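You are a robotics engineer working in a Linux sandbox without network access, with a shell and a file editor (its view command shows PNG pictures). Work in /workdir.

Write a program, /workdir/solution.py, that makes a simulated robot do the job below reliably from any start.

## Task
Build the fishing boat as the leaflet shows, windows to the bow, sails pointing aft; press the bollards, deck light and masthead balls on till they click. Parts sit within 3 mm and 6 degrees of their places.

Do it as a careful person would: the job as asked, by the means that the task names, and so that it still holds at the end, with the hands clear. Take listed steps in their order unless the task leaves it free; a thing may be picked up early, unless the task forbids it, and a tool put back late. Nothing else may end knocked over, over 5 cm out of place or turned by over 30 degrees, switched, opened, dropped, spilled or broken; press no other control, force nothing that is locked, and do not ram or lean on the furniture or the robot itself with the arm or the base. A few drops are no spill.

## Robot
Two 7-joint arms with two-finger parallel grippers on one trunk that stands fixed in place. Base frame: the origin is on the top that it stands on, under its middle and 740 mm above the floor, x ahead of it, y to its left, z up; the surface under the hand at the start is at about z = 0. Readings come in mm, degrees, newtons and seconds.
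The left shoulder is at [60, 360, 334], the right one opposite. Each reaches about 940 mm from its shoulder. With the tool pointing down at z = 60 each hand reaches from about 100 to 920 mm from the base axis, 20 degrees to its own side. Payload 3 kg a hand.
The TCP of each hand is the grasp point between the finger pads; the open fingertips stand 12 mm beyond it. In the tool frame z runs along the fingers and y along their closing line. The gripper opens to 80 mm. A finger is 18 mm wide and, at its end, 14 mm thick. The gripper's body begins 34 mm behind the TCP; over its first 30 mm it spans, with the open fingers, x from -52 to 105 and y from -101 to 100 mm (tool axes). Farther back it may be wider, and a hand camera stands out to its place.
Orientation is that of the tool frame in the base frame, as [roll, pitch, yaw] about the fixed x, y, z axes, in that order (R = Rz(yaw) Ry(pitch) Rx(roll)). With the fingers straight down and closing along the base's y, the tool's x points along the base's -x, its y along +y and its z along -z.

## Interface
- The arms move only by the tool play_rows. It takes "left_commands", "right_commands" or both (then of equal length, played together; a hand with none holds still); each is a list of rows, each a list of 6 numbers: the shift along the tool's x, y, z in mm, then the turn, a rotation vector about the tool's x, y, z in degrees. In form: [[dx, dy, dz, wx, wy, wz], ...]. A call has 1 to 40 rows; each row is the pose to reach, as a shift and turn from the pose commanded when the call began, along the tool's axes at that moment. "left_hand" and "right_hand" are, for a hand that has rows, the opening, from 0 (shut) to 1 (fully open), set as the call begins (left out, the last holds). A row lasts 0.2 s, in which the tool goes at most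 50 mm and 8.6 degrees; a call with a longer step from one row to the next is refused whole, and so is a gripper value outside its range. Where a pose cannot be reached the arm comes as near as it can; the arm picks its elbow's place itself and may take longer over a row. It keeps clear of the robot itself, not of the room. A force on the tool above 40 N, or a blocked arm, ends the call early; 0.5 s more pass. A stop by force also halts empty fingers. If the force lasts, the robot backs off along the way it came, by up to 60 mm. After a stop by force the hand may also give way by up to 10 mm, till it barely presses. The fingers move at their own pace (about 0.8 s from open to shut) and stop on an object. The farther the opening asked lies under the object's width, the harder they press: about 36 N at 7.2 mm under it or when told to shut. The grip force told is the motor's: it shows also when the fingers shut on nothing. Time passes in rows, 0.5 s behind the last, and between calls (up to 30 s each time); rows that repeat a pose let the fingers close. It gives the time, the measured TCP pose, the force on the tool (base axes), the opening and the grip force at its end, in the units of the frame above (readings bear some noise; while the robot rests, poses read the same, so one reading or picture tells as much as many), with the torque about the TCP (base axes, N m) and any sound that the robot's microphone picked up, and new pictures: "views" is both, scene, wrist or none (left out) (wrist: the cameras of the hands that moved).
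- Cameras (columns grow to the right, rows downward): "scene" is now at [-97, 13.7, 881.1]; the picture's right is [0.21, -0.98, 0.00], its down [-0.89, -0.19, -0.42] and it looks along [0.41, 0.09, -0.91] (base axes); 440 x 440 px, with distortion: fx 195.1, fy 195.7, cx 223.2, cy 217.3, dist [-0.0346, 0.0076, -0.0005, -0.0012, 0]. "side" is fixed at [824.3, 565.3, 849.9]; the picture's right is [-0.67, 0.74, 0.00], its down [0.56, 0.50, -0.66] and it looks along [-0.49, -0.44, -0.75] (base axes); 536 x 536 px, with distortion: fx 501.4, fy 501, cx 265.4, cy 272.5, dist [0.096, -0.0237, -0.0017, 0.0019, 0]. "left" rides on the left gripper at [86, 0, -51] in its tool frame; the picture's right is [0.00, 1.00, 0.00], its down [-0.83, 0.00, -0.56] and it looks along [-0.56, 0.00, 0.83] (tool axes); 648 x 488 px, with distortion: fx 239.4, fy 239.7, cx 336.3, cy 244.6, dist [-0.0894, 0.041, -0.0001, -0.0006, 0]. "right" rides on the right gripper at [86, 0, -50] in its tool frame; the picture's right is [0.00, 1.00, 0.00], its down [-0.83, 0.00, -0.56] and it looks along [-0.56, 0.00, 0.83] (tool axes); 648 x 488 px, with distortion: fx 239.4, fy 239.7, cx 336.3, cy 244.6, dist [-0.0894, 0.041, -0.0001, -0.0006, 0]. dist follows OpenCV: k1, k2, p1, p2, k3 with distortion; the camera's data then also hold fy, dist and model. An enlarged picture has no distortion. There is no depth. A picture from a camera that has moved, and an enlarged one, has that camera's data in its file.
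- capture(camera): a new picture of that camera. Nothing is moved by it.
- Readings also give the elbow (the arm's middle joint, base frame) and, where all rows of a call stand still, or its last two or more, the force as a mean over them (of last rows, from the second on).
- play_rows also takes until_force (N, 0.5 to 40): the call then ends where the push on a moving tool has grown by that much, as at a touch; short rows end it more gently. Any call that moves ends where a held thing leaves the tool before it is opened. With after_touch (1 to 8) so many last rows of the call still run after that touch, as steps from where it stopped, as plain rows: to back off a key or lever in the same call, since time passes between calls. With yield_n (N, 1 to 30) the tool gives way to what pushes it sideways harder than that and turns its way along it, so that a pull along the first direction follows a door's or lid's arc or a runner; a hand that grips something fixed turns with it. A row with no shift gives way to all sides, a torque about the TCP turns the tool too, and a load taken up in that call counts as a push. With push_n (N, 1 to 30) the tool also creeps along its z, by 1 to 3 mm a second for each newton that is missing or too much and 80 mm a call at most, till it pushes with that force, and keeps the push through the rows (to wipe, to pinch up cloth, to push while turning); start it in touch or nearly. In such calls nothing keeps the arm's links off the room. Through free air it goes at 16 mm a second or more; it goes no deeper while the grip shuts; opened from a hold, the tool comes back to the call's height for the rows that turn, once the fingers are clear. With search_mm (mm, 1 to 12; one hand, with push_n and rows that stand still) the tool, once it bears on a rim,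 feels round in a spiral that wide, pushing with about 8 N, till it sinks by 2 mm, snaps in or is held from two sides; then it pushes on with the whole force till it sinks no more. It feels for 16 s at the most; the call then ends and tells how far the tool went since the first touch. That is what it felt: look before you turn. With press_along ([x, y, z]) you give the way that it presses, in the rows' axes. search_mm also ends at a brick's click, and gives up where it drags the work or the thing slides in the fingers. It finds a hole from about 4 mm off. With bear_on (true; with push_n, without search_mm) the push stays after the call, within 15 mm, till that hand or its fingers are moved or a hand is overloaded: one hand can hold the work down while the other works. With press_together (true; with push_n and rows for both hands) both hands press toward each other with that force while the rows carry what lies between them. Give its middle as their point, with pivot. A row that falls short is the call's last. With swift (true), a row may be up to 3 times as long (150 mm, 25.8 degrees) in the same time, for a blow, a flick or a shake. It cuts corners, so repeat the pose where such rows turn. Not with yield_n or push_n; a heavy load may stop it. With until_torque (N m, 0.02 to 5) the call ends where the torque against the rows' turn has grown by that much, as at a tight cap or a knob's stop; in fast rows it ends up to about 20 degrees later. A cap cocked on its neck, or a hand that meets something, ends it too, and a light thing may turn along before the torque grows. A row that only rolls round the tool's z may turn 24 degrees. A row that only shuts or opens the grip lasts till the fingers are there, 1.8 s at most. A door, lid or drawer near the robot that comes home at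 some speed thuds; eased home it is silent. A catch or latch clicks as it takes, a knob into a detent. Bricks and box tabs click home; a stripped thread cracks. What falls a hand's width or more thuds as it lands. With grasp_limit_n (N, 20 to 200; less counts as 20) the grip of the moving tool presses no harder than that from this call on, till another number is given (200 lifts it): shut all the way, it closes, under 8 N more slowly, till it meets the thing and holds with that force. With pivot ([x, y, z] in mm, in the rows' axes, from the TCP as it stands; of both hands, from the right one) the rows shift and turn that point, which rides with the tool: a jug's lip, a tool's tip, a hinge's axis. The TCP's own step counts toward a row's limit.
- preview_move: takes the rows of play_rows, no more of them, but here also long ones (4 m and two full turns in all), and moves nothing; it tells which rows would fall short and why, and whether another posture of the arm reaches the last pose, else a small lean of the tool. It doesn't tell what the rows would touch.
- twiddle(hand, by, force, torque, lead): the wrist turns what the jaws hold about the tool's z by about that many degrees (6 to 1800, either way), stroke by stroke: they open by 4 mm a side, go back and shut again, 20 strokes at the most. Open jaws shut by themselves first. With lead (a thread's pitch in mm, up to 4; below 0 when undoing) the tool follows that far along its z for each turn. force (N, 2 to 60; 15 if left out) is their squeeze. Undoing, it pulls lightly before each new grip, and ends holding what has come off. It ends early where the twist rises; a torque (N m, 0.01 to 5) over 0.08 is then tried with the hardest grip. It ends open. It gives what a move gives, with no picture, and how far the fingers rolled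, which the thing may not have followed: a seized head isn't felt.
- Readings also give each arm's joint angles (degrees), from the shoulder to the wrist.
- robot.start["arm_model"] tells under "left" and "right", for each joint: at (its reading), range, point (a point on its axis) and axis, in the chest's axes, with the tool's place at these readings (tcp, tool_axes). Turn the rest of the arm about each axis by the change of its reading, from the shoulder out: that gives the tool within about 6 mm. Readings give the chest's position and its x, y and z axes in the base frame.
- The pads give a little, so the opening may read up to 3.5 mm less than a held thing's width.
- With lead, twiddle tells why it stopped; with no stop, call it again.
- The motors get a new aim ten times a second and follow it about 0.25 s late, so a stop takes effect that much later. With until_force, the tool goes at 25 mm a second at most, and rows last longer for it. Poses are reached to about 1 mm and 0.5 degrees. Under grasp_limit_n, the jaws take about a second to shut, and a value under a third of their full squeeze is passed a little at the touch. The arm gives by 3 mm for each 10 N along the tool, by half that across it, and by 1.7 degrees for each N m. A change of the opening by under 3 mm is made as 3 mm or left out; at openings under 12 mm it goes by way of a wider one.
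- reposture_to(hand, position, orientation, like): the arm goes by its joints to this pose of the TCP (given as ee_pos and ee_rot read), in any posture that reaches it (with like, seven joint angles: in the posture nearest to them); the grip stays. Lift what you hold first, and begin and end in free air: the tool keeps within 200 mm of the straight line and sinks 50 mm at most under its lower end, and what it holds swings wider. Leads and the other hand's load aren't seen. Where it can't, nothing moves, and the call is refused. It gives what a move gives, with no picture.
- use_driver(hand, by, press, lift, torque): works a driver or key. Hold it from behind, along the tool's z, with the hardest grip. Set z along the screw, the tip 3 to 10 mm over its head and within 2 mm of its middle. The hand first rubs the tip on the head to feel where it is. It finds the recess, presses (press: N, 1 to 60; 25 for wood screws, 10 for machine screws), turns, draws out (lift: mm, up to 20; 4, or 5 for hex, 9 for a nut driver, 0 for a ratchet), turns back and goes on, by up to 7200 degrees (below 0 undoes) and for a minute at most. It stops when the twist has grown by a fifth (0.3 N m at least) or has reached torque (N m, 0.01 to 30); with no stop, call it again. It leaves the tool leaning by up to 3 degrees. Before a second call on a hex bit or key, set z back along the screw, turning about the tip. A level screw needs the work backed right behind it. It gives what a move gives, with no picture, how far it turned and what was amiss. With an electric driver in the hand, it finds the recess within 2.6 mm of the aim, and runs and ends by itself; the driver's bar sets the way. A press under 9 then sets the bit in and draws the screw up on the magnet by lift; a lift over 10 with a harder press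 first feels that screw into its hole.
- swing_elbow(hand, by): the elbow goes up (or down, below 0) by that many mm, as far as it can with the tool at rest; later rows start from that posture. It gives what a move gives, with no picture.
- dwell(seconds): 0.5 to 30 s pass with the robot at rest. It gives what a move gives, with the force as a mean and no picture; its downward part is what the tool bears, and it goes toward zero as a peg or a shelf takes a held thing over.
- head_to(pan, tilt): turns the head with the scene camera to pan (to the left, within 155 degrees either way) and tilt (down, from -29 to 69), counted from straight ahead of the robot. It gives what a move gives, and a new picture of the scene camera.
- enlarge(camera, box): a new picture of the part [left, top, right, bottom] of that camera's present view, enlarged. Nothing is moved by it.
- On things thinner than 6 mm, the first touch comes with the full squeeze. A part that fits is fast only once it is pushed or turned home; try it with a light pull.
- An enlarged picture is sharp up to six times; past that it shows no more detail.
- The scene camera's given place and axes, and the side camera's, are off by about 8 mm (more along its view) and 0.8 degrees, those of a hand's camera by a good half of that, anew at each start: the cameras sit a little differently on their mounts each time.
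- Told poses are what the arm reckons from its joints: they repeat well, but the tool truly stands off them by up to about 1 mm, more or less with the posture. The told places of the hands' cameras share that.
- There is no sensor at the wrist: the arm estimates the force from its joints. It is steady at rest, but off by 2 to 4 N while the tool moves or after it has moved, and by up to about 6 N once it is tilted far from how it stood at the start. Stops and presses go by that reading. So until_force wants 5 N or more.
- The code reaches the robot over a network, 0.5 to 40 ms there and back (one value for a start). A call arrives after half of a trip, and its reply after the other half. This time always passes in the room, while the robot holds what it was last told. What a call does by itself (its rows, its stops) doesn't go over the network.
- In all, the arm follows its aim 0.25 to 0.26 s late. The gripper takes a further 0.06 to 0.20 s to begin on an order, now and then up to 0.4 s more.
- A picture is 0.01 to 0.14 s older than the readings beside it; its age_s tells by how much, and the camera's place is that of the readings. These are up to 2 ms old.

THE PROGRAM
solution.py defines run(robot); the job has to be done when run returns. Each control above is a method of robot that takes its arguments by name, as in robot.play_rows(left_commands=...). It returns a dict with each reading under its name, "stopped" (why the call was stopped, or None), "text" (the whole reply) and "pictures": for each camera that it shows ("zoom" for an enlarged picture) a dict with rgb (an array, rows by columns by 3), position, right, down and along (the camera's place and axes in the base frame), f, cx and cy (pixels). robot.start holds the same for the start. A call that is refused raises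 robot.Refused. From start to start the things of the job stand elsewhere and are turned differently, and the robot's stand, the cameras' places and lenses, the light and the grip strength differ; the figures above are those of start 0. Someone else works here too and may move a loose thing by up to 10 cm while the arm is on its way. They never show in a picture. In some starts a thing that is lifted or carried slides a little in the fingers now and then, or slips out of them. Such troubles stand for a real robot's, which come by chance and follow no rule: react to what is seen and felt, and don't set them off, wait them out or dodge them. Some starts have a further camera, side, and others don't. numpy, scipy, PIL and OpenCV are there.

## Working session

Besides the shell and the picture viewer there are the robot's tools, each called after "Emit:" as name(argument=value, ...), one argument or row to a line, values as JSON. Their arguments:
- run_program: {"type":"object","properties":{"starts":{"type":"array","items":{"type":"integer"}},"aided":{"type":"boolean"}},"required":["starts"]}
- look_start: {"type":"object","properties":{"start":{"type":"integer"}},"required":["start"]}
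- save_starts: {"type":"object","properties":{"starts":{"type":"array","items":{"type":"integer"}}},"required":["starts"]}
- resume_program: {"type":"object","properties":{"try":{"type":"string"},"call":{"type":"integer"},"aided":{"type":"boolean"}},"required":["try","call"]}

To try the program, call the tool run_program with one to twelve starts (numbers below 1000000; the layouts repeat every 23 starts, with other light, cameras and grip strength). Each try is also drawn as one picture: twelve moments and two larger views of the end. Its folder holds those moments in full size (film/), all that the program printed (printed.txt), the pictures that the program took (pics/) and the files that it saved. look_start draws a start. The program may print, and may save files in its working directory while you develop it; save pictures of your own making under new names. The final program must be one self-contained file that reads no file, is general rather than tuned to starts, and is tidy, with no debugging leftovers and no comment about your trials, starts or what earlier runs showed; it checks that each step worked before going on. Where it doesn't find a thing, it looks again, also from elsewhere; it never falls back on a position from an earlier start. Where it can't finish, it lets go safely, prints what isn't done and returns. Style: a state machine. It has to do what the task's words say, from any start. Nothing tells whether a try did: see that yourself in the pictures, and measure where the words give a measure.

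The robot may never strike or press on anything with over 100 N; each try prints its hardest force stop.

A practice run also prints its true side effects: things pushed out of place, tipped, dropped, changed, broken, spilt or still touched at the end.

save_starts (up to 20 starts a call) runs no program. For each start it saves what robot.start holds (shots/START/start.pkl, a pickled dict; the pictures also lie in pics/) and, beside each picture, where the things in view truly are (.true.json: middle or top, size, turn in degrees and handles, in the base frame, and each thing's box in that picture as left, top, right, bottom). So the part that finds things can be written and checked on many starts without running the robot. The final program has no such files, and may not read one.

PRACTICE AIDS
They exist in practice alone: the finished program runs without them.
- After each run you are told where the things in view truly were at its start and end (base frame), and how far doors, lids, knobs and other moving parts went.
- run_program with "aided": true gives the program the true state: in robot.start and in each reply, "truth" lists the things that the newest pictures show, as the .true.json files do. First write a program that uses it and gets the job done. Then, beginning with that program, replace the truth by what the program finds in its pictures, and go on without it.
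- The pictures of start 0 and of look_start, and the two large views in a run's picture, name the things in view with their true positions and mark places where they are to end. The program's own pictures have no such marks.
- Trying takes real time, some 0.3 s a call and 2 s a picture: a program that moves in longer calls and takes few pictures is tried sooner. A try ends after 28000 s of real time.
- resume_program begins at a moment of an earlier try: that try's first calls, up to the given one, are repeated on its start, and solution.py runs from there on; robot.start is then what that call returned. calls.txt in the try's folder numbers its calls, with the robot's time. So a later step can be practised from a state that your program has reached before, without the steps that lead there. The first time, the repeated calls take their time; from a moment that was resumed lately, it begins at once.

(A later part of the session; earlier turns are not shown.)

Emit:
run_program(
  starts=[1022,1023,1024,1025,1026,1027,1028,1029,1030,1031,1032,1033],
)

```text
start 1022: the program ran to its end; ended at 903 s after 769 calls; force stops 1, the hardest at 46 N; side effects: none; picture: runs/050_start1022/film.png
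truly, at the start (base frame, mm): boat hull middle [285.0, -110.0, 68.0], turned -90.0 degrees; deckhouse middle [343.0, -579.0, 13.0], turned 71.0 degrees; wheelhouse middle [425.0, -244.0, 16.0], turned 72.0 degrees; cabin roof middle [90.0, -233.0, 8.0], turned 14.0 degrees; red side lamp middle [163.0, -12.0, 9.0], turned 150.0 degrees; smokestack middle [375.0, -425.0, 23.0], turned -120.0 degrees; teal fish load middle [407.0, -23.0, 12.0], turned 40.0 degrees; orange fish load middle [313.0, -340.0, 12.0], turned 82.0 degrees; winch drum middle [426.0, -314.0, 11.0], turned 84.0 degrees; mast middle [389.0, 191.0, 82.0], turned -77.0 degrees; orange sail middle [313.0, 210.0, 54.0], turned -77.0 degrees; mast middle [356.0, 337.0, 82.0], turned -77.0 degrees; white sail middle [290.0, 312.0, 48.0], turned -77.0 degrees; mast collar middle [575.0, 186.0, 8.0], turned 80.0 degrees; deck light middle [248.0, -491.0, 8.0], turned -114.0 degrees; bollard middle [425.0, -135.0, 9.0], turned 18.0 degrees
truly, at the end (base frame, mm): boat hull middle [284.0, -111.0, 68.0], turned -90.0 degrees; deckhouse middle [283.0, -43.0, 75.0], turned 90.0 degrees; wheelhouse middle [284.0, -67.0, 104.0], turned -90.0 degrees; cabin roof middle [284.0, -67.0, 128.0], turned 90.0 degrees; red side lamp middle [304.0, -67.0, 137.0], turned 135.0 degrees; green side lamp middle [263.0, -66.0, 137.0], turned 136.0 degrees; smokestack middle [284.0, -20.0, 111.0], turned -74.0 degrees; teal fish load middle [283.0, -122.0, 74.0], turned -90.0 degrees; orange fish load middle [283.0, -160.0, 74.0], turned 90.0 degrees; winch drum middle [284.0, -250.0, 73.0], turned 69.0 degrees; mast middle [284.0, -211.0, 132.0], turned -122.0 degrees; orange sail middle [284.0, -175.0, 143.0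], turned -91.0 degrees; mast middle [284.0, 27.0, 132.0], turned -136.0 degrees; white sail middle [284.0, 51.0, 133.0], turned -89.0 degrees; mast collar middle [284.0, -212.0, 94.0], turned 74.0 degrees; deck light middle [284.0, -67.0, 139.0], turned -10.0 degrees

start 1023: the program ran to its end; ended at 812 s after 630 calls; force stops 0; side effects: none; picture: runs/050_start1023/film.png
truly, at the start (base frame, mm): boat hull middle [258.0, 48.0, 68.0], turned -89.0 degrees; deckhouse middle [443.0, -336.0, 13.0], turned -78.0 degrees; wheelhouse middle [249.0, -294.0, 16.0], turned -93.0 degrees; cabin roof middle [521.0, -177.0, 8.0], turned 100.0 degrees; red side lamp middle [390.0, 169.0, 9.0], turned -25.0 degrees; green side lamp middle [391.0, 92.0, 9.0], turned 151.0 degrees; smokestack middle [412.0, -151.0, 23.0], turned -150.0 degrees; teal fish load middle [390.0, -63.0, 12.0], turned 108.0 degrees; orange fish load middle [355.0, -172.0, 12.0], turned 10.0 degrees; winch drum middle [155.0, -72.0, 11.0], turned 137.0 degrees; mast middle [338.0, 399.0, 82.0], turned -87.0 degrees; orange sail middle [266.0, 431.0, 54.0], turned -87.0 degrees; mast middle [330.0, 549.0, 82.0], turned -87.0 degrees; white sail middle [260.0, 535.0, 48.0], turned -87.0 degrees; mast collar middle [498.0, 440.0, 8.0], turned 72.0 degrees; deck light middle [298.0, -392.0, 8.0], turned -27.0 degrees
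truly, at the end (base frame, mm): boat hull middle [258.0, 48.0, 68.0], turned -89.0 degrees; deckhouse middle [257.0, 116.0, 75.0], turned -89.0 degrees; wheelhouse middle [257.0, 92.0, 104.0], turned -89.0 degrees; cabin roof middle [258.0, 92.0, 128.0], turned 91.0 degrees; red side lamp middle [278.0, 92.0, 137.0], turned -8.0 degrees; green side lamp middle [237.0, 92.0, 137.0], turned 167.0 degrees; smokestack middle [256.0, 139.0, 111.0], turned -103.0 degrees; teal fish load middle [258.0, 37.0, 74.0], turned 91.0 degrees; orange fish load middle [259.0, -1.0, 74.0], turned 91.0 degrees; winch drum middle [261.0, -91.0, 73.0], turned -162.0 degrees; mast middle [261.0, -51.0, 132.0], turned 33.0 degrees; orange sail middle [261.0, -16.0, 143.0], turned -89.0 degrees; mast middle [255.0, 186.0, 132.0], turned -167.0 degrees; white sail middle [255.0, 210.0, 133.0], turned -88.0 degrees; mast collar middle [261.0, -52.0, 94.0], turned 13.0 degrees; deck light middle [257.0, 92.0, 139.0], turned 24.0 degrees

start 1024: the program ran to its end; ended at 1133 s after 721 calls; force stops 0; side effects: none; picture: runs/050_start1024/film.png
truly, at the start (base frame, mm): boat hull middle [295.0, 3.0, 68.0], turned -88.0 degrees; deckhouse middle [48.0, -111.0, 13.0], turned 36.0 degrees; wheelhouse middle [335.0, -375.0, 16.0], turned 155.0 degrees; cabin roof middle [175.0, -126.0, 8.0], turned 85.0 degrees; red side lamp middle [95.0, 75.0, 9.0], turned -39.0 degrees; green side lamp middle [167.0, 157.0, 9.0], turned -86.0 degrees; smokestack middle [463.0, -114.0, 23.0], turned -26.0 degrees; teal fish load middle [173.0, -277.0, 12.0], turned -47.0 degrees; orange fish load middle [361.0, -279.0, 12.0], turned -16.0 degrees; winch drum middle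 [412.0, -342.0, 11.0], turned 153.0 degrees; mast middle [461.0, 268.0, 82.0], turned -114.0 degrees; orange sail middle [411.0, 330.0, 54.0], turned -114.0 degrees; mast middle [522.0, 405.0, 82.0], turned -114.0 degrees; white sail middle [453.0, 425.0, 48.0], turned -114.0 degrees; mast collar middle [277.0, 297.0, 8.0], turned -173.0 degrees; deck light middle [216.0, -397.0, 8.0], turned -89.0 degrees
truly, at the end (base frame, mm): boat hull middle [295.0, 3.0, 68.0], turned -88.0 degrees; deckhouse middle [292.0, 71.0, 75.0], turned 92.0 degrees; wheelhouse middle [293.0, 47.0, 104.0], turned -88.0 degrees; cabin roof middle [293.0, 47.0, 128.0], turned -87.0 degrees; red side lamp middle [314.0, 48.0, 137.0], turned -62.0 degrees; green side lamp middle [272.0, 46.0, 137.0], turned -114.0 degrees; smokestack middle [292.0, 94.0, 111.0], turned -12.0 degrees; teal fish load middle [296.0, -9.0, 74.0], turned 92.0 degrees; orange fish load middle [298.0, -46.0, 74.0], turned -87.0 degrees; winch drum middle [301.0, -136.0, 73.0], turned 156.0 degrees; mast middle [299.0, -96.0, 132.0], turned -159.0 degrees; orange sail middle [299.0, -60.0, 143.0], turned -88.0 degrees; mast middle [290.0, 140.0, 132.0], turned -179.0 degrees; white sail middle [289.0, 164.0, 134.0], turned -88.0 degrees; mast collar middle [299.0, -98.0, 94.0], turned -170.0 degrees; deck light middle [293.0, 47.0, 139.0], turned 17.0 degrees

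start 1025: the program ran to its end; ended at 815 s after 623 calls; force stops 0; side effects: none; picture: runs/050_start1025/film.png
truly, at the start (base frame, mm): boat hull middle [285.0, -11.0, 68.0], turned -90.0 degrees; deckhouse middle [273.0, -457.0, 13.0], turned -104.0 degrees; wheelhouse middle [388.0, -214.0, 16.0], turned -150.0 degrees; cabin roof middle [398.0, -114.0, 8.0], turned 87.0 degrees; red side lamp middle [114.0, -28.0, 9.0], turned 122.0 degrees; green side lamp middle [221.0, 343.0, 9.0], turned 119.0 degrees; smokestack middle [423.0, -290.0, 23.0], turned 166.0 degrees; teal fish load middle [235.0, -312.0, 12.0], turned -103.0 degrees; orange fish load middle [492.0, -184.0, 12.0], turned 180.0 degrees; winch drum middle [58.0, -113.0, 11.0], turned -57.0 degrees; mast middle [456.0, 275.0, 82.0], turned -101.0 degrees; orange sail middle [395.0, 323.0, 54.0], turned -101.0 degrees; mast middle [485.0, 422.0, 82.0], turned -101.0 degrees; white sail middle [415.0, 425.0, 48.0], turned -101.0 degrees; mast collar middle [166.0, 128.0, 8.0], turned -72.0 degrees; deck light middle [126.0, -98.0, 8.0], turned 5.0 degrees
truly, at the end (base frame, mm): boat hull middle [285.0, -11.0, 68.0], turned -90.0 degrees; deckhouse middle [285.0, 57.0, 75.0], turned 90.0 degrees; wheelhouse middle [285.0, 34.0, 104.0], turned -90.0 degrees; cabin roof middle [285.0, 33.0, 128.0], turned 91.0 degrees; red side lamp middle [306.0, 33.0, 137.0], turned 168.0 degrees; green side lamp middle [265.0, 33.0, 137.0], turned 164.0 degrees; smokestack middle [285.0, 81.0, 111.0], turned -149.0 degrees; teal fish load middle [285.0, -22.0, 74.0], turned 91.0 degrees; orange fish load middle [285.0, -60.0, 74.0], turned -90.0 degrees; winch drum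 middle [285.0, -150.0, 73.0], turned -103.0 degrees; mast middle [285.0, -110.0, 132.0], turned -76.0 degrees; orange sail middle [285.0, -74.0, 143.0], turned -90.0 degrees; mast middle [285.0, 127.0, 132.0], turned -175.0 degrees; white sail middle [286.0, 151.0, 133.0], turned -91.0 degrees; mast collar middle [285.0, -111.0, 94.0], turned 136.0 degrees; deck light middle [285.0, 33.0, 140.0], turned -14.0 degrees

start 1026: the program ran to its end; ended at 1079 s after 807 calls; force stops 0; side effects: none; picture: runs/050_start1026/film.png
truly, at the start (base frame, mm): boat hull middle [278.0, 78.0, 68.0], turned 91.0 degrees; deckhouse middle [142.0, -100.0, 13.0], turned 151.0 degrees; wheelhouse middle [143.0, -235.0, 16.0], turned 135.0 degrees; cabin roof middle [108.0, 106.0, 8.0], turned 20.0 degrees; red side lamp middle [385.0, 103.0, 9.0], turned -5.0 degrees; green side lamp middle [472.0, 308.0, 9.0], turned -137.0 degrees; smokestack middle [385.0, -42.0, 23.0], turned 3.0 degrees; teal fish load middle [299.0, -388.0, 12.0], turned 144.0 degrees; orange fish load middle [354.0, -160.0, 12.0], turned -59.0 degrees; winch drum middle [470.0, -132.0, 11.0], turned -129.0 degrees; mast middle [363.0, 346.0, 82.0], turned -68.0 degrees; orange sail middle [285.0, 353.0, 54.0], turned -68.0 degrees; mast middle [307.0, 485.0, 82.0], turned -68.0 degrees; white sail middle [246.0, 449.0, 48.0], turned -68.0 degrees; mast collar middle [117.0, 225.0, 8.0], turned -17.0 degrees; deck light middle [401.0, 28.0, 8.0], turned 89.0 degrees
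truly, at the end (base frame, mm): boat hull middle [278.0, 78.0, 68.0], turned 91.0 degrees; deckhouse middle [279.0, 11.0, 75.0], turned -89.0 degrees; wheelhouse middle [280.0, 34.0, 104.0], turned 91.0 degrees; cabin roof middle [279.0, 34.0, 128.0], turned -89.0 degrees; red side lamp middle [259.0, 34.0, 137.0], turned -4.0 degrees; green side lamp middle [300.0, 34.0, 137.0], turned -166.0 degrees; smokestack middle [280.0, -13.0, 111.0], turned 16.0 degrees; teal fish load middle [278.0, 89.0, 74.0], turned -90.0 degrees; orange fish load middle [277.0, 128.0, 74.0], turned 91.0 degrees; winch drum middle [276.0, 217.0, 73.0], turned -53.0 degrees; mast middle [277.0, 177.0, 132.0], turned -62.0 degrees; orange sail middle [281.0, 141.0, 143.0], turned 95.0 degrees; mast middle [280.0, -60.0, 132.0], turned -163.0 degrees; white sail middle [280.0, -84.0, 133.0], turned 89.0 degrees; mast collar middle [277.0, 179.0, 94.0], turned -60.0 degrees; deck light middle [279.0, 34.0, 139.0], turned 30.0 degrees

start 1027: the program ran to its end; ended at 897 s after 651 calls; force stops 0; side effects: none; picture: runs/050_start1027/film.png
truly, at the start (base frame, mm): boat hull middle [268.0, 93.0, 68.0], turned -96.0 degrees; deckhouse middle [209.0, -266.0, 13.0], turned 116.0 degrees; wheelhouse middle [225.0, -166.0, 16.0], turned -6.0 degrees; cabin roof middle [315.0, -393.0, 8.0], turned 175.0 degrees; red side lamp middle [378.0, 45.0, 9.0], turned -175.0 degrees; green side lamp middle [263.0, 454.0, 9.0], turned 68.0 degrees; smokestack middle [72.0, -52.0, 23.0], turned -66.0 degrees; teal fish load middle [475.0, -65.0, 12.0], turned -49.0 degrees; orange fish load middle [410.0, -222.0, 12.0], turned -121.0 degrees; winch drum middle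 [445.0, 78.0, 11.0], turned 164.0 degrees; mast middle [481.0, 364.0, 82.0], turned -106.0 degrees; orange sail middle [423.0, 417.0, 54.0], turned -106.0 degrees; mast middle [521.0, 508.0, 82.0], turned -106.0 degrees; white sail middle [451.0, 517.0, 48.0], turned -106.0 degrees; mast collar middle [152.0, 146.0, 8.0], turned 5.0 degrees; deck light middle [63.0, -109.0, 8.0], turned 172.0 degrees
truly, at the end (base frame, mm): boat hull middle [286.0, 65.0, 68.0], turned -112.0 degrees; deckhouse middle [311.0, 128.0, 75.0], turned 68.0 degrees; wheelhouse middle [302.0, 106.0, 104.0], turned -112.0 degrees; cabin roof middle [302.0, 106.0, 128.0], turned 69.0 degrees; red side lamp middle [321.0, 98.0, 137.0], turned -166.0 degrees; green side lamp middle [283.0, 113.0, 137.0], turned 33.0 degrees; smokestack middle [320.0, 150.0, 111.0], turned -44.0 degrees; teal fish load middle [282.0, 54.0, 74.0], turned 68.0 degrees; orange fish load middle [267.0, 20.0, 74.0], turned -112.0 degrees; winch drum middle [234.0, -64.0, 73.0], turned 111.0 degrees; mast middle [248.0, -26.0, 132.0], turned -149.0 degrees; orange sail middle [262.0, 7.0, 143.0], turned -112.0 degrees; mast middle [338.0, 193.0, 132.0], turned 156.0 degrees; white sail middle [347.0, 215.0, 133.0], turned -111.0 degrees; mast collar middle [248.0, -28.0, 94.0], turned -62.0 degrees; deck light middle [303.0, 106.0, 139.0], turned -41.0 degrees

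start 1028: the program ran to its end; ended at 799 s after 622 calls; force stops 0; side effects: none; picture: runs/050_start1028/film.png
truly, at the start (base frame, mm): boat hull middle [285.0, -11.0, 68.0], turned -90.0 degrees; deckhouse middle [162.0, -125.0, 13.0], turned 55.0 degrees; wheelhouse middle [251.0, -278.0, 16.0], turned 153.0 degrees; cabin roof middle [417.0, -86.0, 8.0], turned 146.0 degrees; red side lamp middle [428.0, 150.0, 9.0], turned -115.0 degrees; green side lamp middle [577.0, 330.0, 9.0], turned 85.0 degrees; smokestack middle [296.0, -417.0, 23.0], turned -30.0 degrees; teal fish load middle [426.0, 46.0, 12.0], turned 162.0 degrees; orange fish load middle [393.0, -356.0, 12.0], turned -139.0 degrees; winch drum middle [507.0, -44.0, 11.0], turned -124.0 degrees; mast middle [348.0, 286.0, 82.0], turned -113.0 degrees; orange sail middle [298.0, 346.0, 54.0], turned -113.0 degrees; mast middle [407.0, 424.0, 82.0], turned -113.0 degrees; white sail middle [338.0, 442.0, 48.0], turned -113.0 degrees; mast collar middle [145.0, 10.0, 8.0], turned -126.0 degrees; deck light middle [184.0, -471.0, 8.0], turned 38.0 degrees
truly, at the end (base frame, mm): boat hull middle [285.0, -11.0, 68.0], turned -90.0 degrees; deckhouse middle [285.0, 57.0, 75.0], turned 90.0 degrees; wheelhouse middle [285.0, 33.0, 104.0], turned -90.0 degrees; cabin roof middle [285.0, 34.0, 128.0], turned 90.0 degrees; red side lamp middle [306.0, 34.0, 137.0], turned -69.0 degrees; green side lamp middle [264.0, 34.0, 137.0], turned 9.0 degrees; smokestack middle [285.0, 81.0, 111.0], turned -135.0 degrees; teal fish load middle [285.0, -22.0, 74.0], turned 90.0 degrees; orange fish load middle [284.0, -60.0, 74.0], turned -91.0 degrees; winch drum middle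 [285.0, -150.0, 73.0], turned -171.0 degrees; mast middle [285.0, -110.0, 132.0], turned 163.0 degrees; orange sail middle [284.0, -74.0, 143.0], turned -90.0 degrees; mast middle [285.0, 127.0, 132.0], turned -164.0 degrees; white sail middle [285.0, 151.0, 133.0], turned -91.0 degrees; mast collar middle [285.0, -111.0, 94.0], turned -37.0 degrees; deck light middle [285.0, 33.0, 139.0], turned -42.0 degrees

start 1029: the program ran to its end; ended at 941 s after 699 calls; force stops 0; side effects: none; picture: runs/050_start1029/film.png
truly, at the start (base frame, mm): boat hull middle [234.0, 77.0, 68.0], turned -87.0 degrees; deckhouse middle [256.0, -187.0, 13.0], turned 27.0 degrees; wheelhouse middle [355.0, -150.0, 16.0], turned 59.0 degrees; cabin roof middle [268.0, -446.0, 8.0], turned -150.0 degrees; red side lamp middle [348.0, 67.0, 9.0], turned -176.0 degrees; green side lamp middle [139.0, -4.0, 9.0], turned -133.0 degrees; smokestack middle [437.0, -341.0, 23.0], turned 142.0 degrees; teal fish load middle [73.0, -149.0, 12.0], turned -7.0 degrees; orange fish load middle [277.0, -345.0, 12.0], turned 110.0 degrees; winch drum middle [110.0, -92.0, 11.0], turned 39.0 degrees; mast middle [273.0, 314.0, 82.0], turned -105.0 degrees; orange sail middle [214.0, 366.0, 54.0], turned -105.0 degrees; mast middle [311.0, 459.0, 82.0], turned -105.0 degrees; white sail middle [240.0, 466.0, 48.0], turned -105.0 degrees; mast collar middle [400.0, 447.0, 8.0], turned -39.0 degrees; deck light middle [432.0, -218.0, 8.0], turned 39.0 degrees
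truly, at the end (base frame, mm): boat hull middle [234.0, 77.0, 68.0], turned -87.0 degrees; deckhouse middle [229.0, 145.0, 75.0], turned -87.0 degrees; wheelhouse middle [231.0, 121.0, 104.0], turned -87.0 degrees; cabin roof middle [231.0, 121.0, 128.0], turned 93.0 degrees; red side lamp middle [251.0, 122.0, 137.0], turned -160.0 degrees; green side lamp middle [210.0, 120.0, 137.0], turned -146.0 degrees; smokestack middle [228.0, 168.0, 111.0], turned -139.0 degrees; teal fish load middle [235.0, 66.0, 74.0], turned -87.0 degrees; orange fish load middle [237.0, 27.0, 74.0], turned 95.0 degrees; winch drum middle [242.0, -62.0, 73.0], turned 72.0 degrees; mast middle [240.0, -22.0, 132.0], turned -104.0 degrees; orange sail middle [238.0, 14.0, 143.0], turned -87.0 degrees; mast middle [226.0, 215.0, 132.0], turned -15.0 degrees; white sail middle [224.0, 239.0, 133.0], turned -87.0 degrees; mast collar middle [240.0, -24.0, 94.0], turned -110.0 degrees; deck light middle [231.0, 121.0, 140.0], turned 5.0 degrees

start 1030: the program ran to its end; ended at 1033 s after 756 calls; force stops 0; side effects: none; picture: runs/050_start1030/film.png
truly, at the start (base frame, mm): boat hull middle [195.0, 75.0, 68.0], turned 62.0 degrees; deckhouse middle [479.0, -138.0, 13.0], turned 93.0 degrees; wheelhouse middle [439.0, -321.0, 16.0], turned 87.0 degrees; cabin roof middle [444.0, -417.0, 8.0], turned 73.0 degrees; red side lamp middle [366.0, 126.0, 9.0], turned 80.0 degrees; green side lamp middle [391.0, 237.0, 9.0], turned -151.0 degrees; smokestack middle [151.0, -152.0, 23.0], turned -17.0 degrees; teal fish load middle [97.0, -201.0, 12.0], turned -13.0 degrees; orange fish load middle [229.0, -230.0, 12.0], turned 102.0 degrees; winch drum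 middle [632.0, -158.0, 11.0], turned 164.0 degrees; mast middle [339.0, 328.0, 82.0], turned -80.0 degrees; orange sail middle [264.0, 351.0, 54.0], turned -80.0 degrees; mast middle [314.0, 476.0, 82.0], turned -80.0 degrees; white sail middle [247.0, 454.0, 48.0], turned -80.0 degrees; mast collar middle [528.0, 348.0, 8.0], turned -134.0 degrees; deck light middle [303.0, -499.0, 8.0], turned -166.0 degrees
truly, at the end (base frame, mm): boat hull middle [195.0, 75.0, 68.0], turned 62.0 degrees; deckhouse middle [164.0, 15.0, 75.0], turned -118.0 degrees; wheelhouse middle [175.0, 36.0, 104.0], turned 62.0 degrees; cabin roof middle [175.0, 35.0, 128.0], turned -119.0 degrees; red side lamp middle [157.0, 45.0, 137.0], turned 111.0 degrees; green side lamp middle [193.0, 25.0, 137.0], turned -179.0 degrees; smokestack middle [153.0, -6.0, 111.0], turned -29.0 degrees; teal fish load middle [200.0, 85.0, 74.0], turned 63.0 degrees; orange fish load middle [218.0, 119.0, 74.0], turned -118.0 degrees; winch drum middle [261.0, 198.0, 73.0], turned -104.0 degrees; mast middle [242.0, 163.0, 132.0], turned -88.0 degrees; orange sail middle [226.0, 131.0, 143.0], turned 64.0 degrees; mast middle [131.0, -47.0, 132.0], turned -101.0 degrees; white sail middle [121.0, -69.0, 133.0], turned 64.0 degrees; mast collar middle [243.0, 164.0, 94.0], turned 48.0 degrees; deck light middle [175.0, 36.0, 139.0], turned -27.0 degrees

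start 1031: the program ran to its end; ended at 806 s after 630 calls; force stops 0; side effects: none; picture: runs/050_start1031/film.png
truly, at the start (base frame, mm): boat hull middle [285.0, -11.0, 68.0], turned -90.0 degrees; deckhouse middle [143.0, 10.0, 13.0], turned 59.0 degrees; wheelhouse middle [218.0, -324.0, 16.0], turned -24.0 degrees; cabin roof middle [341.0, -454.0, 8.0], turned -81.0 degrees; red side lamp middle [305.0, 451.0, 9.0], turned 92.0 degrees; green side lamp middle [571.0, 376.0, 9.0], turned 127.0 degrees; smokestack middle [460.0, -133.0, 23.0], turned -24.0 degrees; teal fish load middle [524.0, -416.0, 12.0], turned 36.0 degrees; orange fish load middle [379.0, -271.0, 12.0], turned -17.0 degrees; winch drum middle [389.0, -338.0, 11.0], turned 111.0 degrees; mast middle [485.0, 270.0, 82.0], turned -81.0 degrees; orange sail middle [410.0, 295.0, 54.0], turned -81.0 degrees; mast middle [462.0, 418.0, 82.0], turned -81.0 degrees; white sail middle [394.0, 398.0, 48.0], turned -81.0 degrees; deck light middle [278.0, -235.0, 8.0], turned 64.0 degrees; bollard middle [387.0, -80.0, 9.0], turned -175.0 degrees
truly, at the end (base frame, mm): boat hull middle [285.0, -11.0, 68.0], turned -90.0 degrees; deckhouse middle [285.0, 57.0, 75.0], turned 90.0 degrees; wheelhouse middle [285.0, 33.0, 104.0], turned -89.0 degrees; cabin roof middle [285.0, 34.0, 128.0], turned -90.0 degrees; red side lamp middle [305.0, 33.0, 137.0], turned 152.0 degrees; green side lamp middle [264.0, 34.0, 137.0], turned 126.0 degrees; smokestack middle [284.0, 80.0, 111.0], turned 16.0 degrees; teal fish load middle [285.0, -22.0, 74.0], turned 91.0 degrees; orange fish load middle [284.0, -60.0, 74.0], turned -90.0 degrees; winch drum middle [285.0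, -150.0, 73.0], turned 79.0 degrees; mast middle [285.0, -110.0, 132.0], turned -89.0 degrees; orange sail middle [285.0, -74.0, 143.0], turned -90.0 degrees; mast middle [285.0, 127.0, 132.0], turned -152.0 degrees; white sail middle [284.0, 152.0, 134.0], turned -90.0 degrees; mast collar middle [285.0, -111.0, 94.0], turned 132.0 degrees; deck light middle [285.0, 33.0, 139.0], turned 0.0 degrees

start 1032: the program ran to its end; ended at 1152 s after 809 calls; force stops 0; side effects: none; picture: runs/050_start1032/film.png
truly, at the start (base frame, mm): boat hull middle [256.0, -40.0, 68.0], turned -95.0 degrees; deckhouse middle [136.0, -500.0, 13.0], turned -59.0 degrees; wheelhouse middle [244.0, -491.0, 16.0], turned 20.0 degrees; cabin roof middle [513.0, -248.0, 8.0], turned -16.0 degrees; red side lamp middle [375.0, 143.0, 9.0], turned 167.0 degrees; green side lamp middle [584.0, 345.0, 9.0], turned -1.0 degrees; smokestack middle [239.0, -286.0, 23.0], turned -13.0 degrees; teal fish load middle [407.0, 33.0, 12.0], turned -107.0 degrees; orange fish load middle [417.0, -123.0, 12.0], turned -85.0 degrees; winch drum middle [578.0, -301.0, 11.0], turned 3.0 degrees; mast middle [368.0, 242.0, 82.0], turned -102.0 degrees; orange sail middle [307.0, 291.0, 54.0], turned -102.0 degrees; mast middle [398.0, 389.0, 82.0], turned -102.0 degrees; white sail middle [328.0, 393.0, 48.0], turned -102.0 degrees; mast collar middle [454.0, 196.0, 8.0], turned 92.0 degrees; deck light middle [535.0, -361.0, 8.0], turned -172.0 degrees
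truly, at the end (base frame, mm): boat hull middle [256.0, -40.0, 68.0], turned -95.0 degrees; deckhouse middle [262.0, 28.0, 75.0], turned 85.0 degrees; wheelhouse middle [260.0, 4.0, 104.0], turned -96.0 degrees; cabin roof middle [260.0, 4.0, 128.0], turned 85.0 degrees; red side lamp middle [281.0, 2.0, 137.0], turned 115.0 degrees; green side lamp middle [240.0, 6.0, 137.0], turned 24.0 degrees; smokestack middle [265.0, 51.0, 111.0], turned 57.0 degrees; teal fish load middle [256.0, -52.0, 74.0], turned -95.0 degrees; orange fish load middle [252.0, -89.0, 74.0], turned -95.0 degrees; winch drum middle [243.0, -179.0, 73.0], turned -17.0 degrees; mast middle [247.0, -139.0, 132.0], turned -114.0 degrees; orange sail middle [249.0, -103.0, 143.0], turned -94.0 degrees; mast middle [269.0, 97.0, 132.0], turned -167.0 degrees; white sail middle [272.0, 121.0, 133.0], turned -97.0 degrees; mast collar middle [247.0, -140.0, 94.0], turned 41.0 degrees; deck light middle [260.0, 4.0, 140.0], turned -10.0 degrees

start 1033: the program ran to its end; ended at 840 s after 621 calls; force stops 0; side effects: none; picture: runs/050_start1033/film.png
truly, at the start (base frame, mm): boat hull middle [285.0, -10.0, 68.0], turned -90.0 degrees; deckhouse middle [324.0, -380.0, 13.0], turned 140.0 degrees; wheelhouse middle [155.0, -133.0, 16.0], turned -6.0 degrees; cabin roof middle [188.0, -298.0, 8.0], turned -132.0 degrees; red side lamp middle [182.0, 188.0, 9.0], turned 84.0 degrees; green side lamp middle [254.0, 422.0, 9.0], turned 134.0 degrees; smokestack middle [377.0, -106.0, 23.0], turned -129.0 degrees; teal fish load middle [459.0, 52.0, 12.0], turned -166.0 degrees; orange fish load middle [605.0, -228.0, 12.0], turned -40.0 degrees; winch drum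 middle [310.0, -244.0, 11.0], turned -105.0 degrees; mast middle [390.0, 233.0, 82.0], turned -117.0 degrees; orange sail middle [345.0, 298.0, 54.0], turned -117.0 degrees; mast middle [460.0, 366.0, 82.0], turned -117.0 degrees; white sail middle [393.0, 390.0, 48.0], turned -117.0 degrees; mast collar middle [206.0, 262.0, 8.0], turned 87.0 degrees; deck light middle [195.0, -186.0, 8.0], turned 57.0 degrees
truly, at the end (base frame, mm): boat hull middle [285.0, -10.0, 68.0], turned -90.0 degrees; deckhouse middle [285.0, 57.0, 75.0], turned -90.0 degrees; wheelhouse middle [285.0, 34.0, 104.0], turned -90.0 degrees; cabin roof middle [284.0, 33.0, 128.0], turned 90.0 degrees; red side lamp middle [305.0, 33.0, 137.0], turned 98.0 degrees; green side lamp middle [264.0, 33.0, 137.0], turned -166.0 degrees; smokestack middle [284.0, 80.0, 111.0], turned -129.0 degrees; teal fish load middle [285.0, -22.0, 74.0], turned 90.0 degrees; orange fish load middle [285.0, -60.0, 74.0], turned -89.0 degrees; winch drum middle [285.0, -150.0, 73.0], turned -120.0 degrees; mast middle [285.0, -110.0, 132.0], turned -75.0 degrees; orange sail middle [286.0, -74.0, 143.0], turned -90.0 degrees; mast middle [285.0, 127.0, 132.0], turned -105.0 degrees; white sail middle [285.0, 151.0, 133.0], turned -91.0 degrees; mast collar middle [285.0, -111.0, 94.0], turned 44.0 degrees; deck light middle [284.0, 33.0, 139.0], turned -13.0 degrees
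```

```bash
cd /workdir && ls runs/050_start1022 runs/050_start1022/film && head -5 runs/050_start1022/calls.txt && for d in runs/050_start*; do echo "$d printed: $(cat $d/printed.txt | head -c 200) snaps: $(grep -ci 'snap' $d/calls.txt) thud: $(grep -ci 'thud' $d/calls.txt)"; done; cat dev/f1.py; cat dev/g1.py
```

```text
runs/050_start1022:
calls.txt
film
film.png
pics
printed.txt
solution.py

runs/050_start1022/film:
00_0s.png
01_36s.png
02_61s.png
03_129s.png
04_161s.png
05_223s.png
06_281s.png
07_393s.png
08_484s.png
09_666s.png
10_782s.png
11_903s.png
1 1.9 s reposture_to
2 3.3 s reposture_to
3 5.6 s reposture_to
4 7.7 s reposture_to
5 7.7 s enlarge
runs/050_start1022 printed:  snaps: 0 thud: 0
runs/050_start1023 printed:  snaps: 0 thud: 0
runs/050_start1024 printed:  snaps: 0 thud: 0
runs/050_start1025 printed:  snaps: 0 thud: 0
runs/050_start1026 printed:  snaps: 0 thud: 0
runs/050_start1027 printed:  snaps: 0 thud: 0
runs/050_start1028 printed:  snaps: 0 thud: 0
runs/050_start1029 printed:  snaps: 0 thud: 0
runs/050_start1030 printed:  snaps: 0 thud: 0
runs/050_start1031 printed:  snaps: 0 thud: 0
runs/050_start1032 printed:  snaps: 0 thud: 0
runs/050_start1033 printed:  snaps: 0 thud: 0
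exec(open('/workdir/dev/ev.py').read())
import re
for run in runs(*A):
    try: cs=calls_of.__wrapped__(run)
    except Exception as e: _print(run,'?'); continue
    states=[(int(m[1]),m[2]) for l in open(rundir(run)+'/log.txt') for m in [re.match(r'\s*\[(\d+)\] == (.*) t=',l)] if m]
    for c in cs:
        r=c[3]
        if isinstance(r,dict) and r.get('stopped'):
            m=re.findall(r'at (\d+\.?\d*) N',str(r['stopped']))
            if m and max(map(float,m))>35:
                st=[s for n,s in states if n<c[0]][-1]
                a={k:(v if not k.endswith('commands') else (len(v),np.round(v[-1],1).tolist()[:3])) for k,v in c[2].items() if k not in('like','position','orientation')}
                _print(run,c[0],m[0],'N',st,c[1],str(a)[:90],str(r['stopped'])[:18])
# crops round a base-frame point from a run's raw pictures: g1.py DIR x y z radius from to [maxn] [kind]
import sys,glob,json,os,numpy as np,cv2
sys.path.insert(0,'/workdir'); from solution import View
d=glob.glob('/workdir/runs/%03d_start%s'%(int(sys.argv[1].split('_')[0]),sys.argv[1].split('_')[1]))[0]
p=np.array(sys.argv[2:5],float); R=float(sys.argv[5]); a,b=map(int,sys.argv[6:8]); N=int(sys.argv[8]) if len(sys.argv)>8 else 24
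kind=sys.argv[9] if len(sys.argv)>9 else ''
ims=[]
for j in sorted(glob.glob(d+'/pics/*.json')):
    n=int(os.path.basename(j).split('_')[0])
    if not a<=n<=b or 'true' in j or (kind=='zoom')!=('zoom' in j) and kind: continue
    pic=json.load(open(j)); pic['rgb']=cv2.imread(j[:-5]+'.png'); v=View(pic)
    if not v.frames(p[None],10)[0]: continue
    c=v.project(p); r=R*v.focal[0]/((p-v.eye)@v.pose[:3,2]); s=100/r
    im=cv2.warpAffine(pic['rgb'],np.array([[s,0,100-s*c[0]],[0,s,100-s*c[1]]]),(200,200),flags=cv2.INTER_CUBIC)
    cv2.putText(im,os.path.basename(j)[:-5],(3,12),0,.4,(255,255,0),1); cv2.putText(im,str(v.eye.round().astype(int)),(3,195),0,.4,(255,255,0),1); ims.append(im)
print(len(ims)); ims=ims[:N]
while len(ims)%6: ims.append(0*ims[0])
cv2.imwrite('/workdir/v/%s.png'%os.environ.get('O','a'),np.vstack([np.hstack(ims[i:i+6]) for i in range(0,len(ims),6)]))
```

View /workdir/runs/050_start1022/film.png

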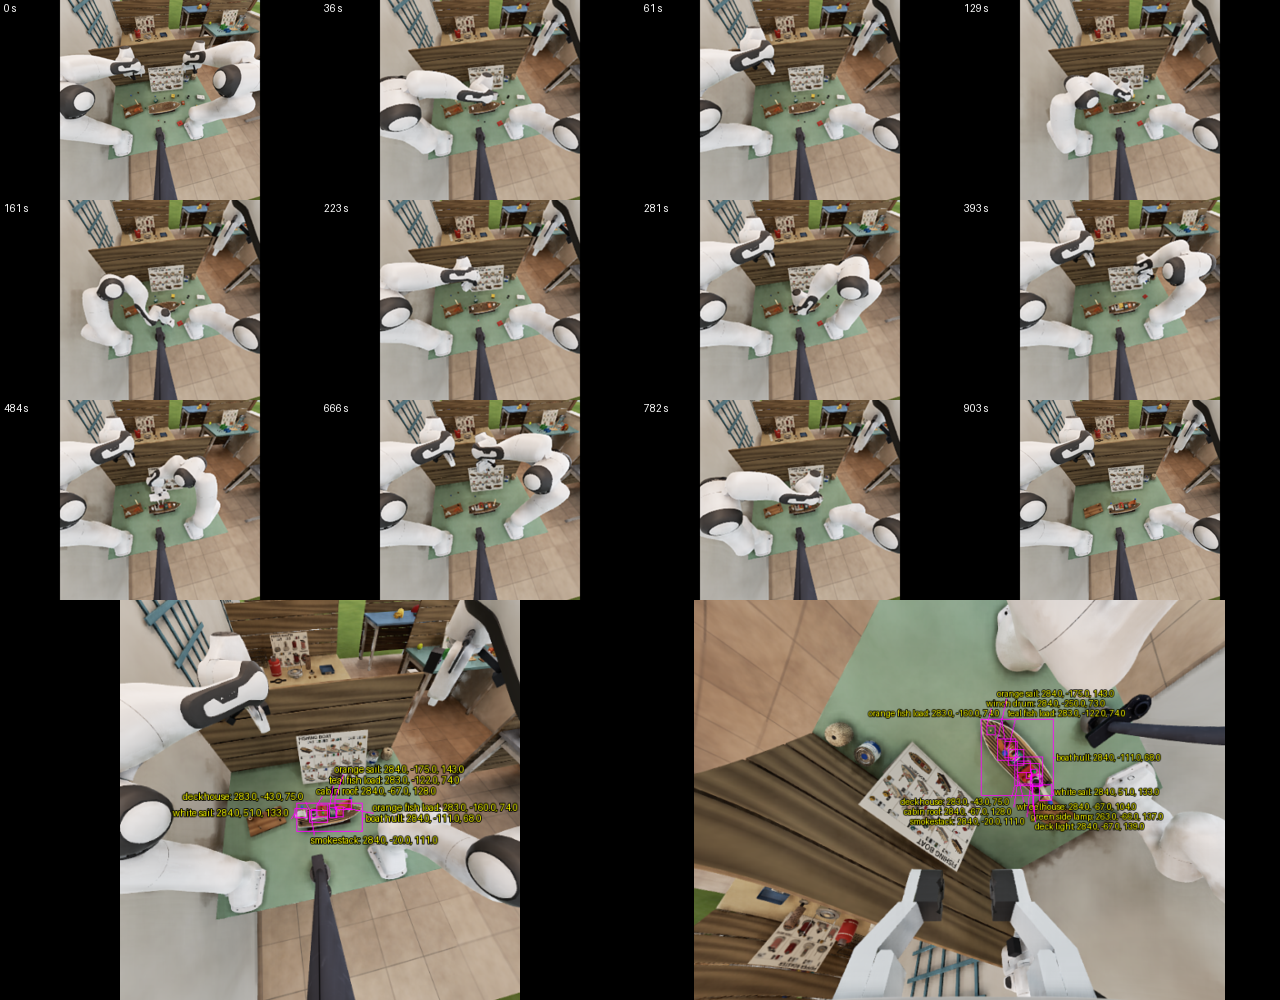

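```bash
cd /workdir && grep -n "Step(" src/d_kit.py | head -30; ls runs/050_start1022/pics | tail -12; python3 -c "
import cv2;print(cv2.imread('runs/050_start1022/film/11_903s.png').shape)"; tail -22 runs/050_start1022/calls.txt; ls dev | tr '\n' ' '
```

```text
194:CABIN_ROOF = Step("cabin roof", ROOF, (SQUARE_POST, 0, 120), 16)
195:FORE_MAST = Step("fore mast", MAST, (FORE_SOCKET, 0, DECK), 23, (75, 35, RACK_TOP))
196:AFT_MAST = Step("aft mast", MAST, (AFT_SOCKET, 0, DECK), 35, (-75, 35, RACK_TOP))
198:    Step("winch drum", WINCH, (WINCH_PEG, 0, DECK), 18),
199:    Step("port bollard", BOLLARD, (STERN_PEGS, 26, DECK), 9),
200:    Step("starboard bollard", BOLLARD, (STERN_PEGS, -26, DECK), 9),
201:    Step("orange fish load", fish_load("orange"), (HOLD + 19, 0, DECK), 7.5),
202:    Step("teal fish load", fish_load("teal"), (HOLD - 19, 0, DECK), 7.5),
203:    Step("deckhouse", DECKHOUSE, ((SQUARE_POST + ROUND_POST) / 2, 0, DECK), 74),
204:    Step("smokestack", SMOKESTACK, (ROUND_POST, 0, 88), 32),
205:    Step("wheelhouse", WHEELHOUSE, (SQUARE_POST, 0, 88), 48),
207:    Step("deck light", DECK_LIGHT, (SQUARE_POST, 0, 128), 9.7),
208:    Step("red side lamp", lamp("red"), (SQUARE_POST, 20.5, 128), 7, on=CABIN_ROOF),
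209:    Step("green side lamp", lamp("green"), (SQUARE_POST, -20.5, 128), 7, on=CABIN_ROOF),
212:    Step("mast collar", COLLAR, (FORE_SOCKET, 0, 85), 117, on=FORE_MAST, early=(0, 15, 30, 45, 60, 75)),
213:    Step("orange sail", ORANGE_SAIL, (FORE_SOCKET, 0, 101), 101, (75, -35, RACK_TOP), FORE_MAST),
214:    Step("white sail", WHITE_SAIL, (AFT_SOCKET, 0, 97), 105, (-40, -35, RACK_TOP), AFT_MAST, (0, 3, 6, 10)),
215:    Step("fore masthead ball", BALL, (FORE_SOCKET, 0, 192), 10, on=FORE_MAST),
216:    Step("aft masthead ball", BALL, (AFT_SOCKET, 0, 192), 10, on=AFT_MAST),
797_zoom.json
797_zoom.png
801_zoom.json
801_zoom.png
803_left.json
803_left.png
804_zoom.json
804_zoom.png
806_zoom.json
806_zoom.png
812_zoom.json
812_zoom.png
(400, 640, 3)
748 883.0 s play_rows
749 884.8 s reposture_to
750 884.8 s enlarge
751 886.5 s play_rows
752 886.5 s capture
753 886.7 s enlarge
754 889.6 s play_rows
755 889.6 s enlarge
756 891.9 s play_rows
757 892.6 s play_rows
758 893.3 s play_rows
759 894.0 s play_rows
760 894.7 s play_rows
761 894.7 s enlarge
762 895.5 s play_rows
763 896.2 s play_rows
764 897.0 s play_rows
765 897.7 s play_rows
766 898.4 s play_rows
767 899.7 s play_rows
768 901.0 s play_rows
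769 903.3 s reposture_to
_all.py bound.pkl c1.py c2.py c3.py c4.py c5.py cal0.py cal0_right.npy cases.pkl cases2.pkl cl.py col.pkl crates.pkl d1.py data.py data_20_0.pkl data_20_2.pkl data_20_9.pkl dl.pkl dl.py dlv.pkl dry.py dry2.py ed.py ev.py f1.py f2.py fsheet.py fz.py g1.py g2.py g3.py g4.py g_fing.py g_hull.py g_out.py g_parts.py g_parts2.py geo.py grips.py k1.py k10.py k2.py k3.py k4.py k5.py k6.py k7.py k8.py k9.py lib.py lint.py m1.py m2.py m3.py m4.py m5.py m6.py m7.py m8.py mg.py mkev.py mkopt.py n1.py n10.py n11.py n12.py n13.py n14.py n15.py n16.py n17.py n18.py n19.py n2.py n20.py n21.py n22.py n23.py n3.py n30.py n4.py n5.py n6.py n7.py n8.py n9.py near.py off.py opt.py p1.py p2.py p3.py p4.py p5.py p6.py p7.py pic.py pole.py pr.py pr2.py pr3.py pr4.py probe.pkl probe.py prof.py prof2.py q1.py q10.py q11.py q2.py q3.py q4.py q5.py q6.py q7.py q8.py q9.py r1.py r2.py r3.py r4.py r5.py r7.py r8.py r9.py ref.py replay.py s1.py s2.py s3.py s4.py s5.py s6.py seg.sh slides.py stops.py t.py t1.py t2.py t3.py t4.py t5.py t6.py t7.py t8.py t_cal.py t_crate.py t_fit2.py t_furn.py t_hull.py t_meet.py t_mg.py t_mg2.py t_plan2d.py t_probe.py t_seat.py t_self.py t_self2.py t_table.py t_tip.py t_touch.py t_tri.py tail.py tf.py tg.py tt.py u10.py u11.py u12.py u13.py u14.py u15.py u16.py u17.py u18.py u19.py u20.py u9.py wh.pkl x1.py x2.py x3.py x4.py x5.py x6.py x7.py x8.py x9.py x_lib.py 
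```

```bash
cd /workdir && grep -n "WINCH_PEG\|STERN_PEGS\|^DECK" src/d_kit.py | head -5 && cat > dev/e1.py <<'E'
# end check sheet: e1.py RUNNO "start:x,y,yaw" ...   (last near views of bollards, deck light, balls + final film frame)
import sys,glob,json,os,numpy as np,cv2
sys.path.insert(0,'/workdir'); from solution import *
no=int(sys.argv[1]); rows=[]; S=160
def crop(pic,v,p,R,label):
    c=v.project(p); r=R*v.focal[0]/((p-v.eye)@v.pose[:3,2]); s=S/2/r
    im=cv2.warpAffine(pic['rgb'],np.array([[s,0,S/2-s*c[0]],[0,s,S/2-s*c[1]]]),(S,S),flags=cv2.INTER_CUBIC)
    cv2.putText(im,label,(3,12),0,.4,(255,255,0),1); return im
for a in sys.argv[2:]:
    st,r=a.split(':'); x,y,yaw=map(float,r.split(',')); H=frame([x,y,0],yaw)@frame([139-WINCH_PEG,0,0]); d='/workdir/runs/%03d_start%s'%(no,st)
    js=sorted((j for j in glob.glob(d+'/pics/*.json') if 'true' not in j),key=lambda j:-int(os.path.basename(j).split('_')[0]))
    row=[]
    for name,p,R,res in (('bollards',(STERN_PEGS,0,70),48,0.9),('light',(SQUARE_POST,0,137),32,1.3),('fore',(FORE_SOCKET,0,198),24,1.1),('aft',(AFT_SOCKET,0,198),24,1.5)):
        p=carry(H,np.array(p,float)); im=np.zeros((S,S,3),np.uint8)
        for j in js:
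            pic=json.load(open(j)); pic['rgb']=cv2.imread(j[:-5]+'.png'); v=View(pic); z=(p-v.eye)@v.pose[:3,2]
            if z>20 and v.focal[0]/z>res and v.frames(p[None],0.7*R*v.focal[0]/z)[0] and (name!='bollards' or int(os.path.basename(js[0]).split('_')[0])-int(os.path.basename(j).split('_')[0])>int(os.environ.get('BACK',50))):
                im=crop(pic,v,p,R,st+' '+name+' '+os.path.basename(j)[:3]); break
        row.append(im)
    f=cv2.imread(sorted(glob.glob(d+'/film/*.png'))[-1]); pic=json.load(open(d+'/pics/000_scene.json')); pic['rgb']=cv2.imread(d+'/pics/000_scene.png'); v=View(pic)
    k=400/pic['rgb'].shape[0]; c=v.project(carry(H,np.array([-20.,0,130])))*k+[(640-pic['rgb'].shape[1]*k)/2,0]; s=2.6
    row.append(cv2.warpAffine(f,np.array([[s,0,S-s*c[0]],[0,s,S/2-s*c[1]]]),(2*S,S),flags=cv2.INTER_CUBIC))
    rows.append(np.hstack(row))
for i in range(0,len(rows),6): cv2.imwrite('/workdir/v/e%d.png'%(i//6),np.vstack(rows[i:i+6]))
E
python3 dev/e1.py 50 1022:284,-111,-90 1023:258,48,-89 1024:295,3,-88 1025:285,-11,-90 1026:278,78,91 1027:286,65,-112 1028:285,-11,-90 1029:234,77,-87 1030:195,75,62 1031:285,-11,-90 1032:256,-40,-95 1033:285,-10,-90
```

```text
5:DECK = 62.0
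6:DECK_WIDTHS = [(-180.8, 41.2), (-160, 44.9), (-140, 48.05), (-120, 50.55), (-100, 52.65), (-80, 54.3), (-60, 55.4),
9:DECK_EDGE = np.array(DECK_WIDTHS + [(x, -y) for x, y in DECK_WIDTHS[::-1]])
11:WINCH_PEG, FORE_SOCKET, HOLD = 140.6, 102.6, 31.6                           # places along the hull
12:SQUARE_POST, ROUND_POST, AFT_SOCKET, STERN_PEGS = -43, -90, -135.6, -164.6
```

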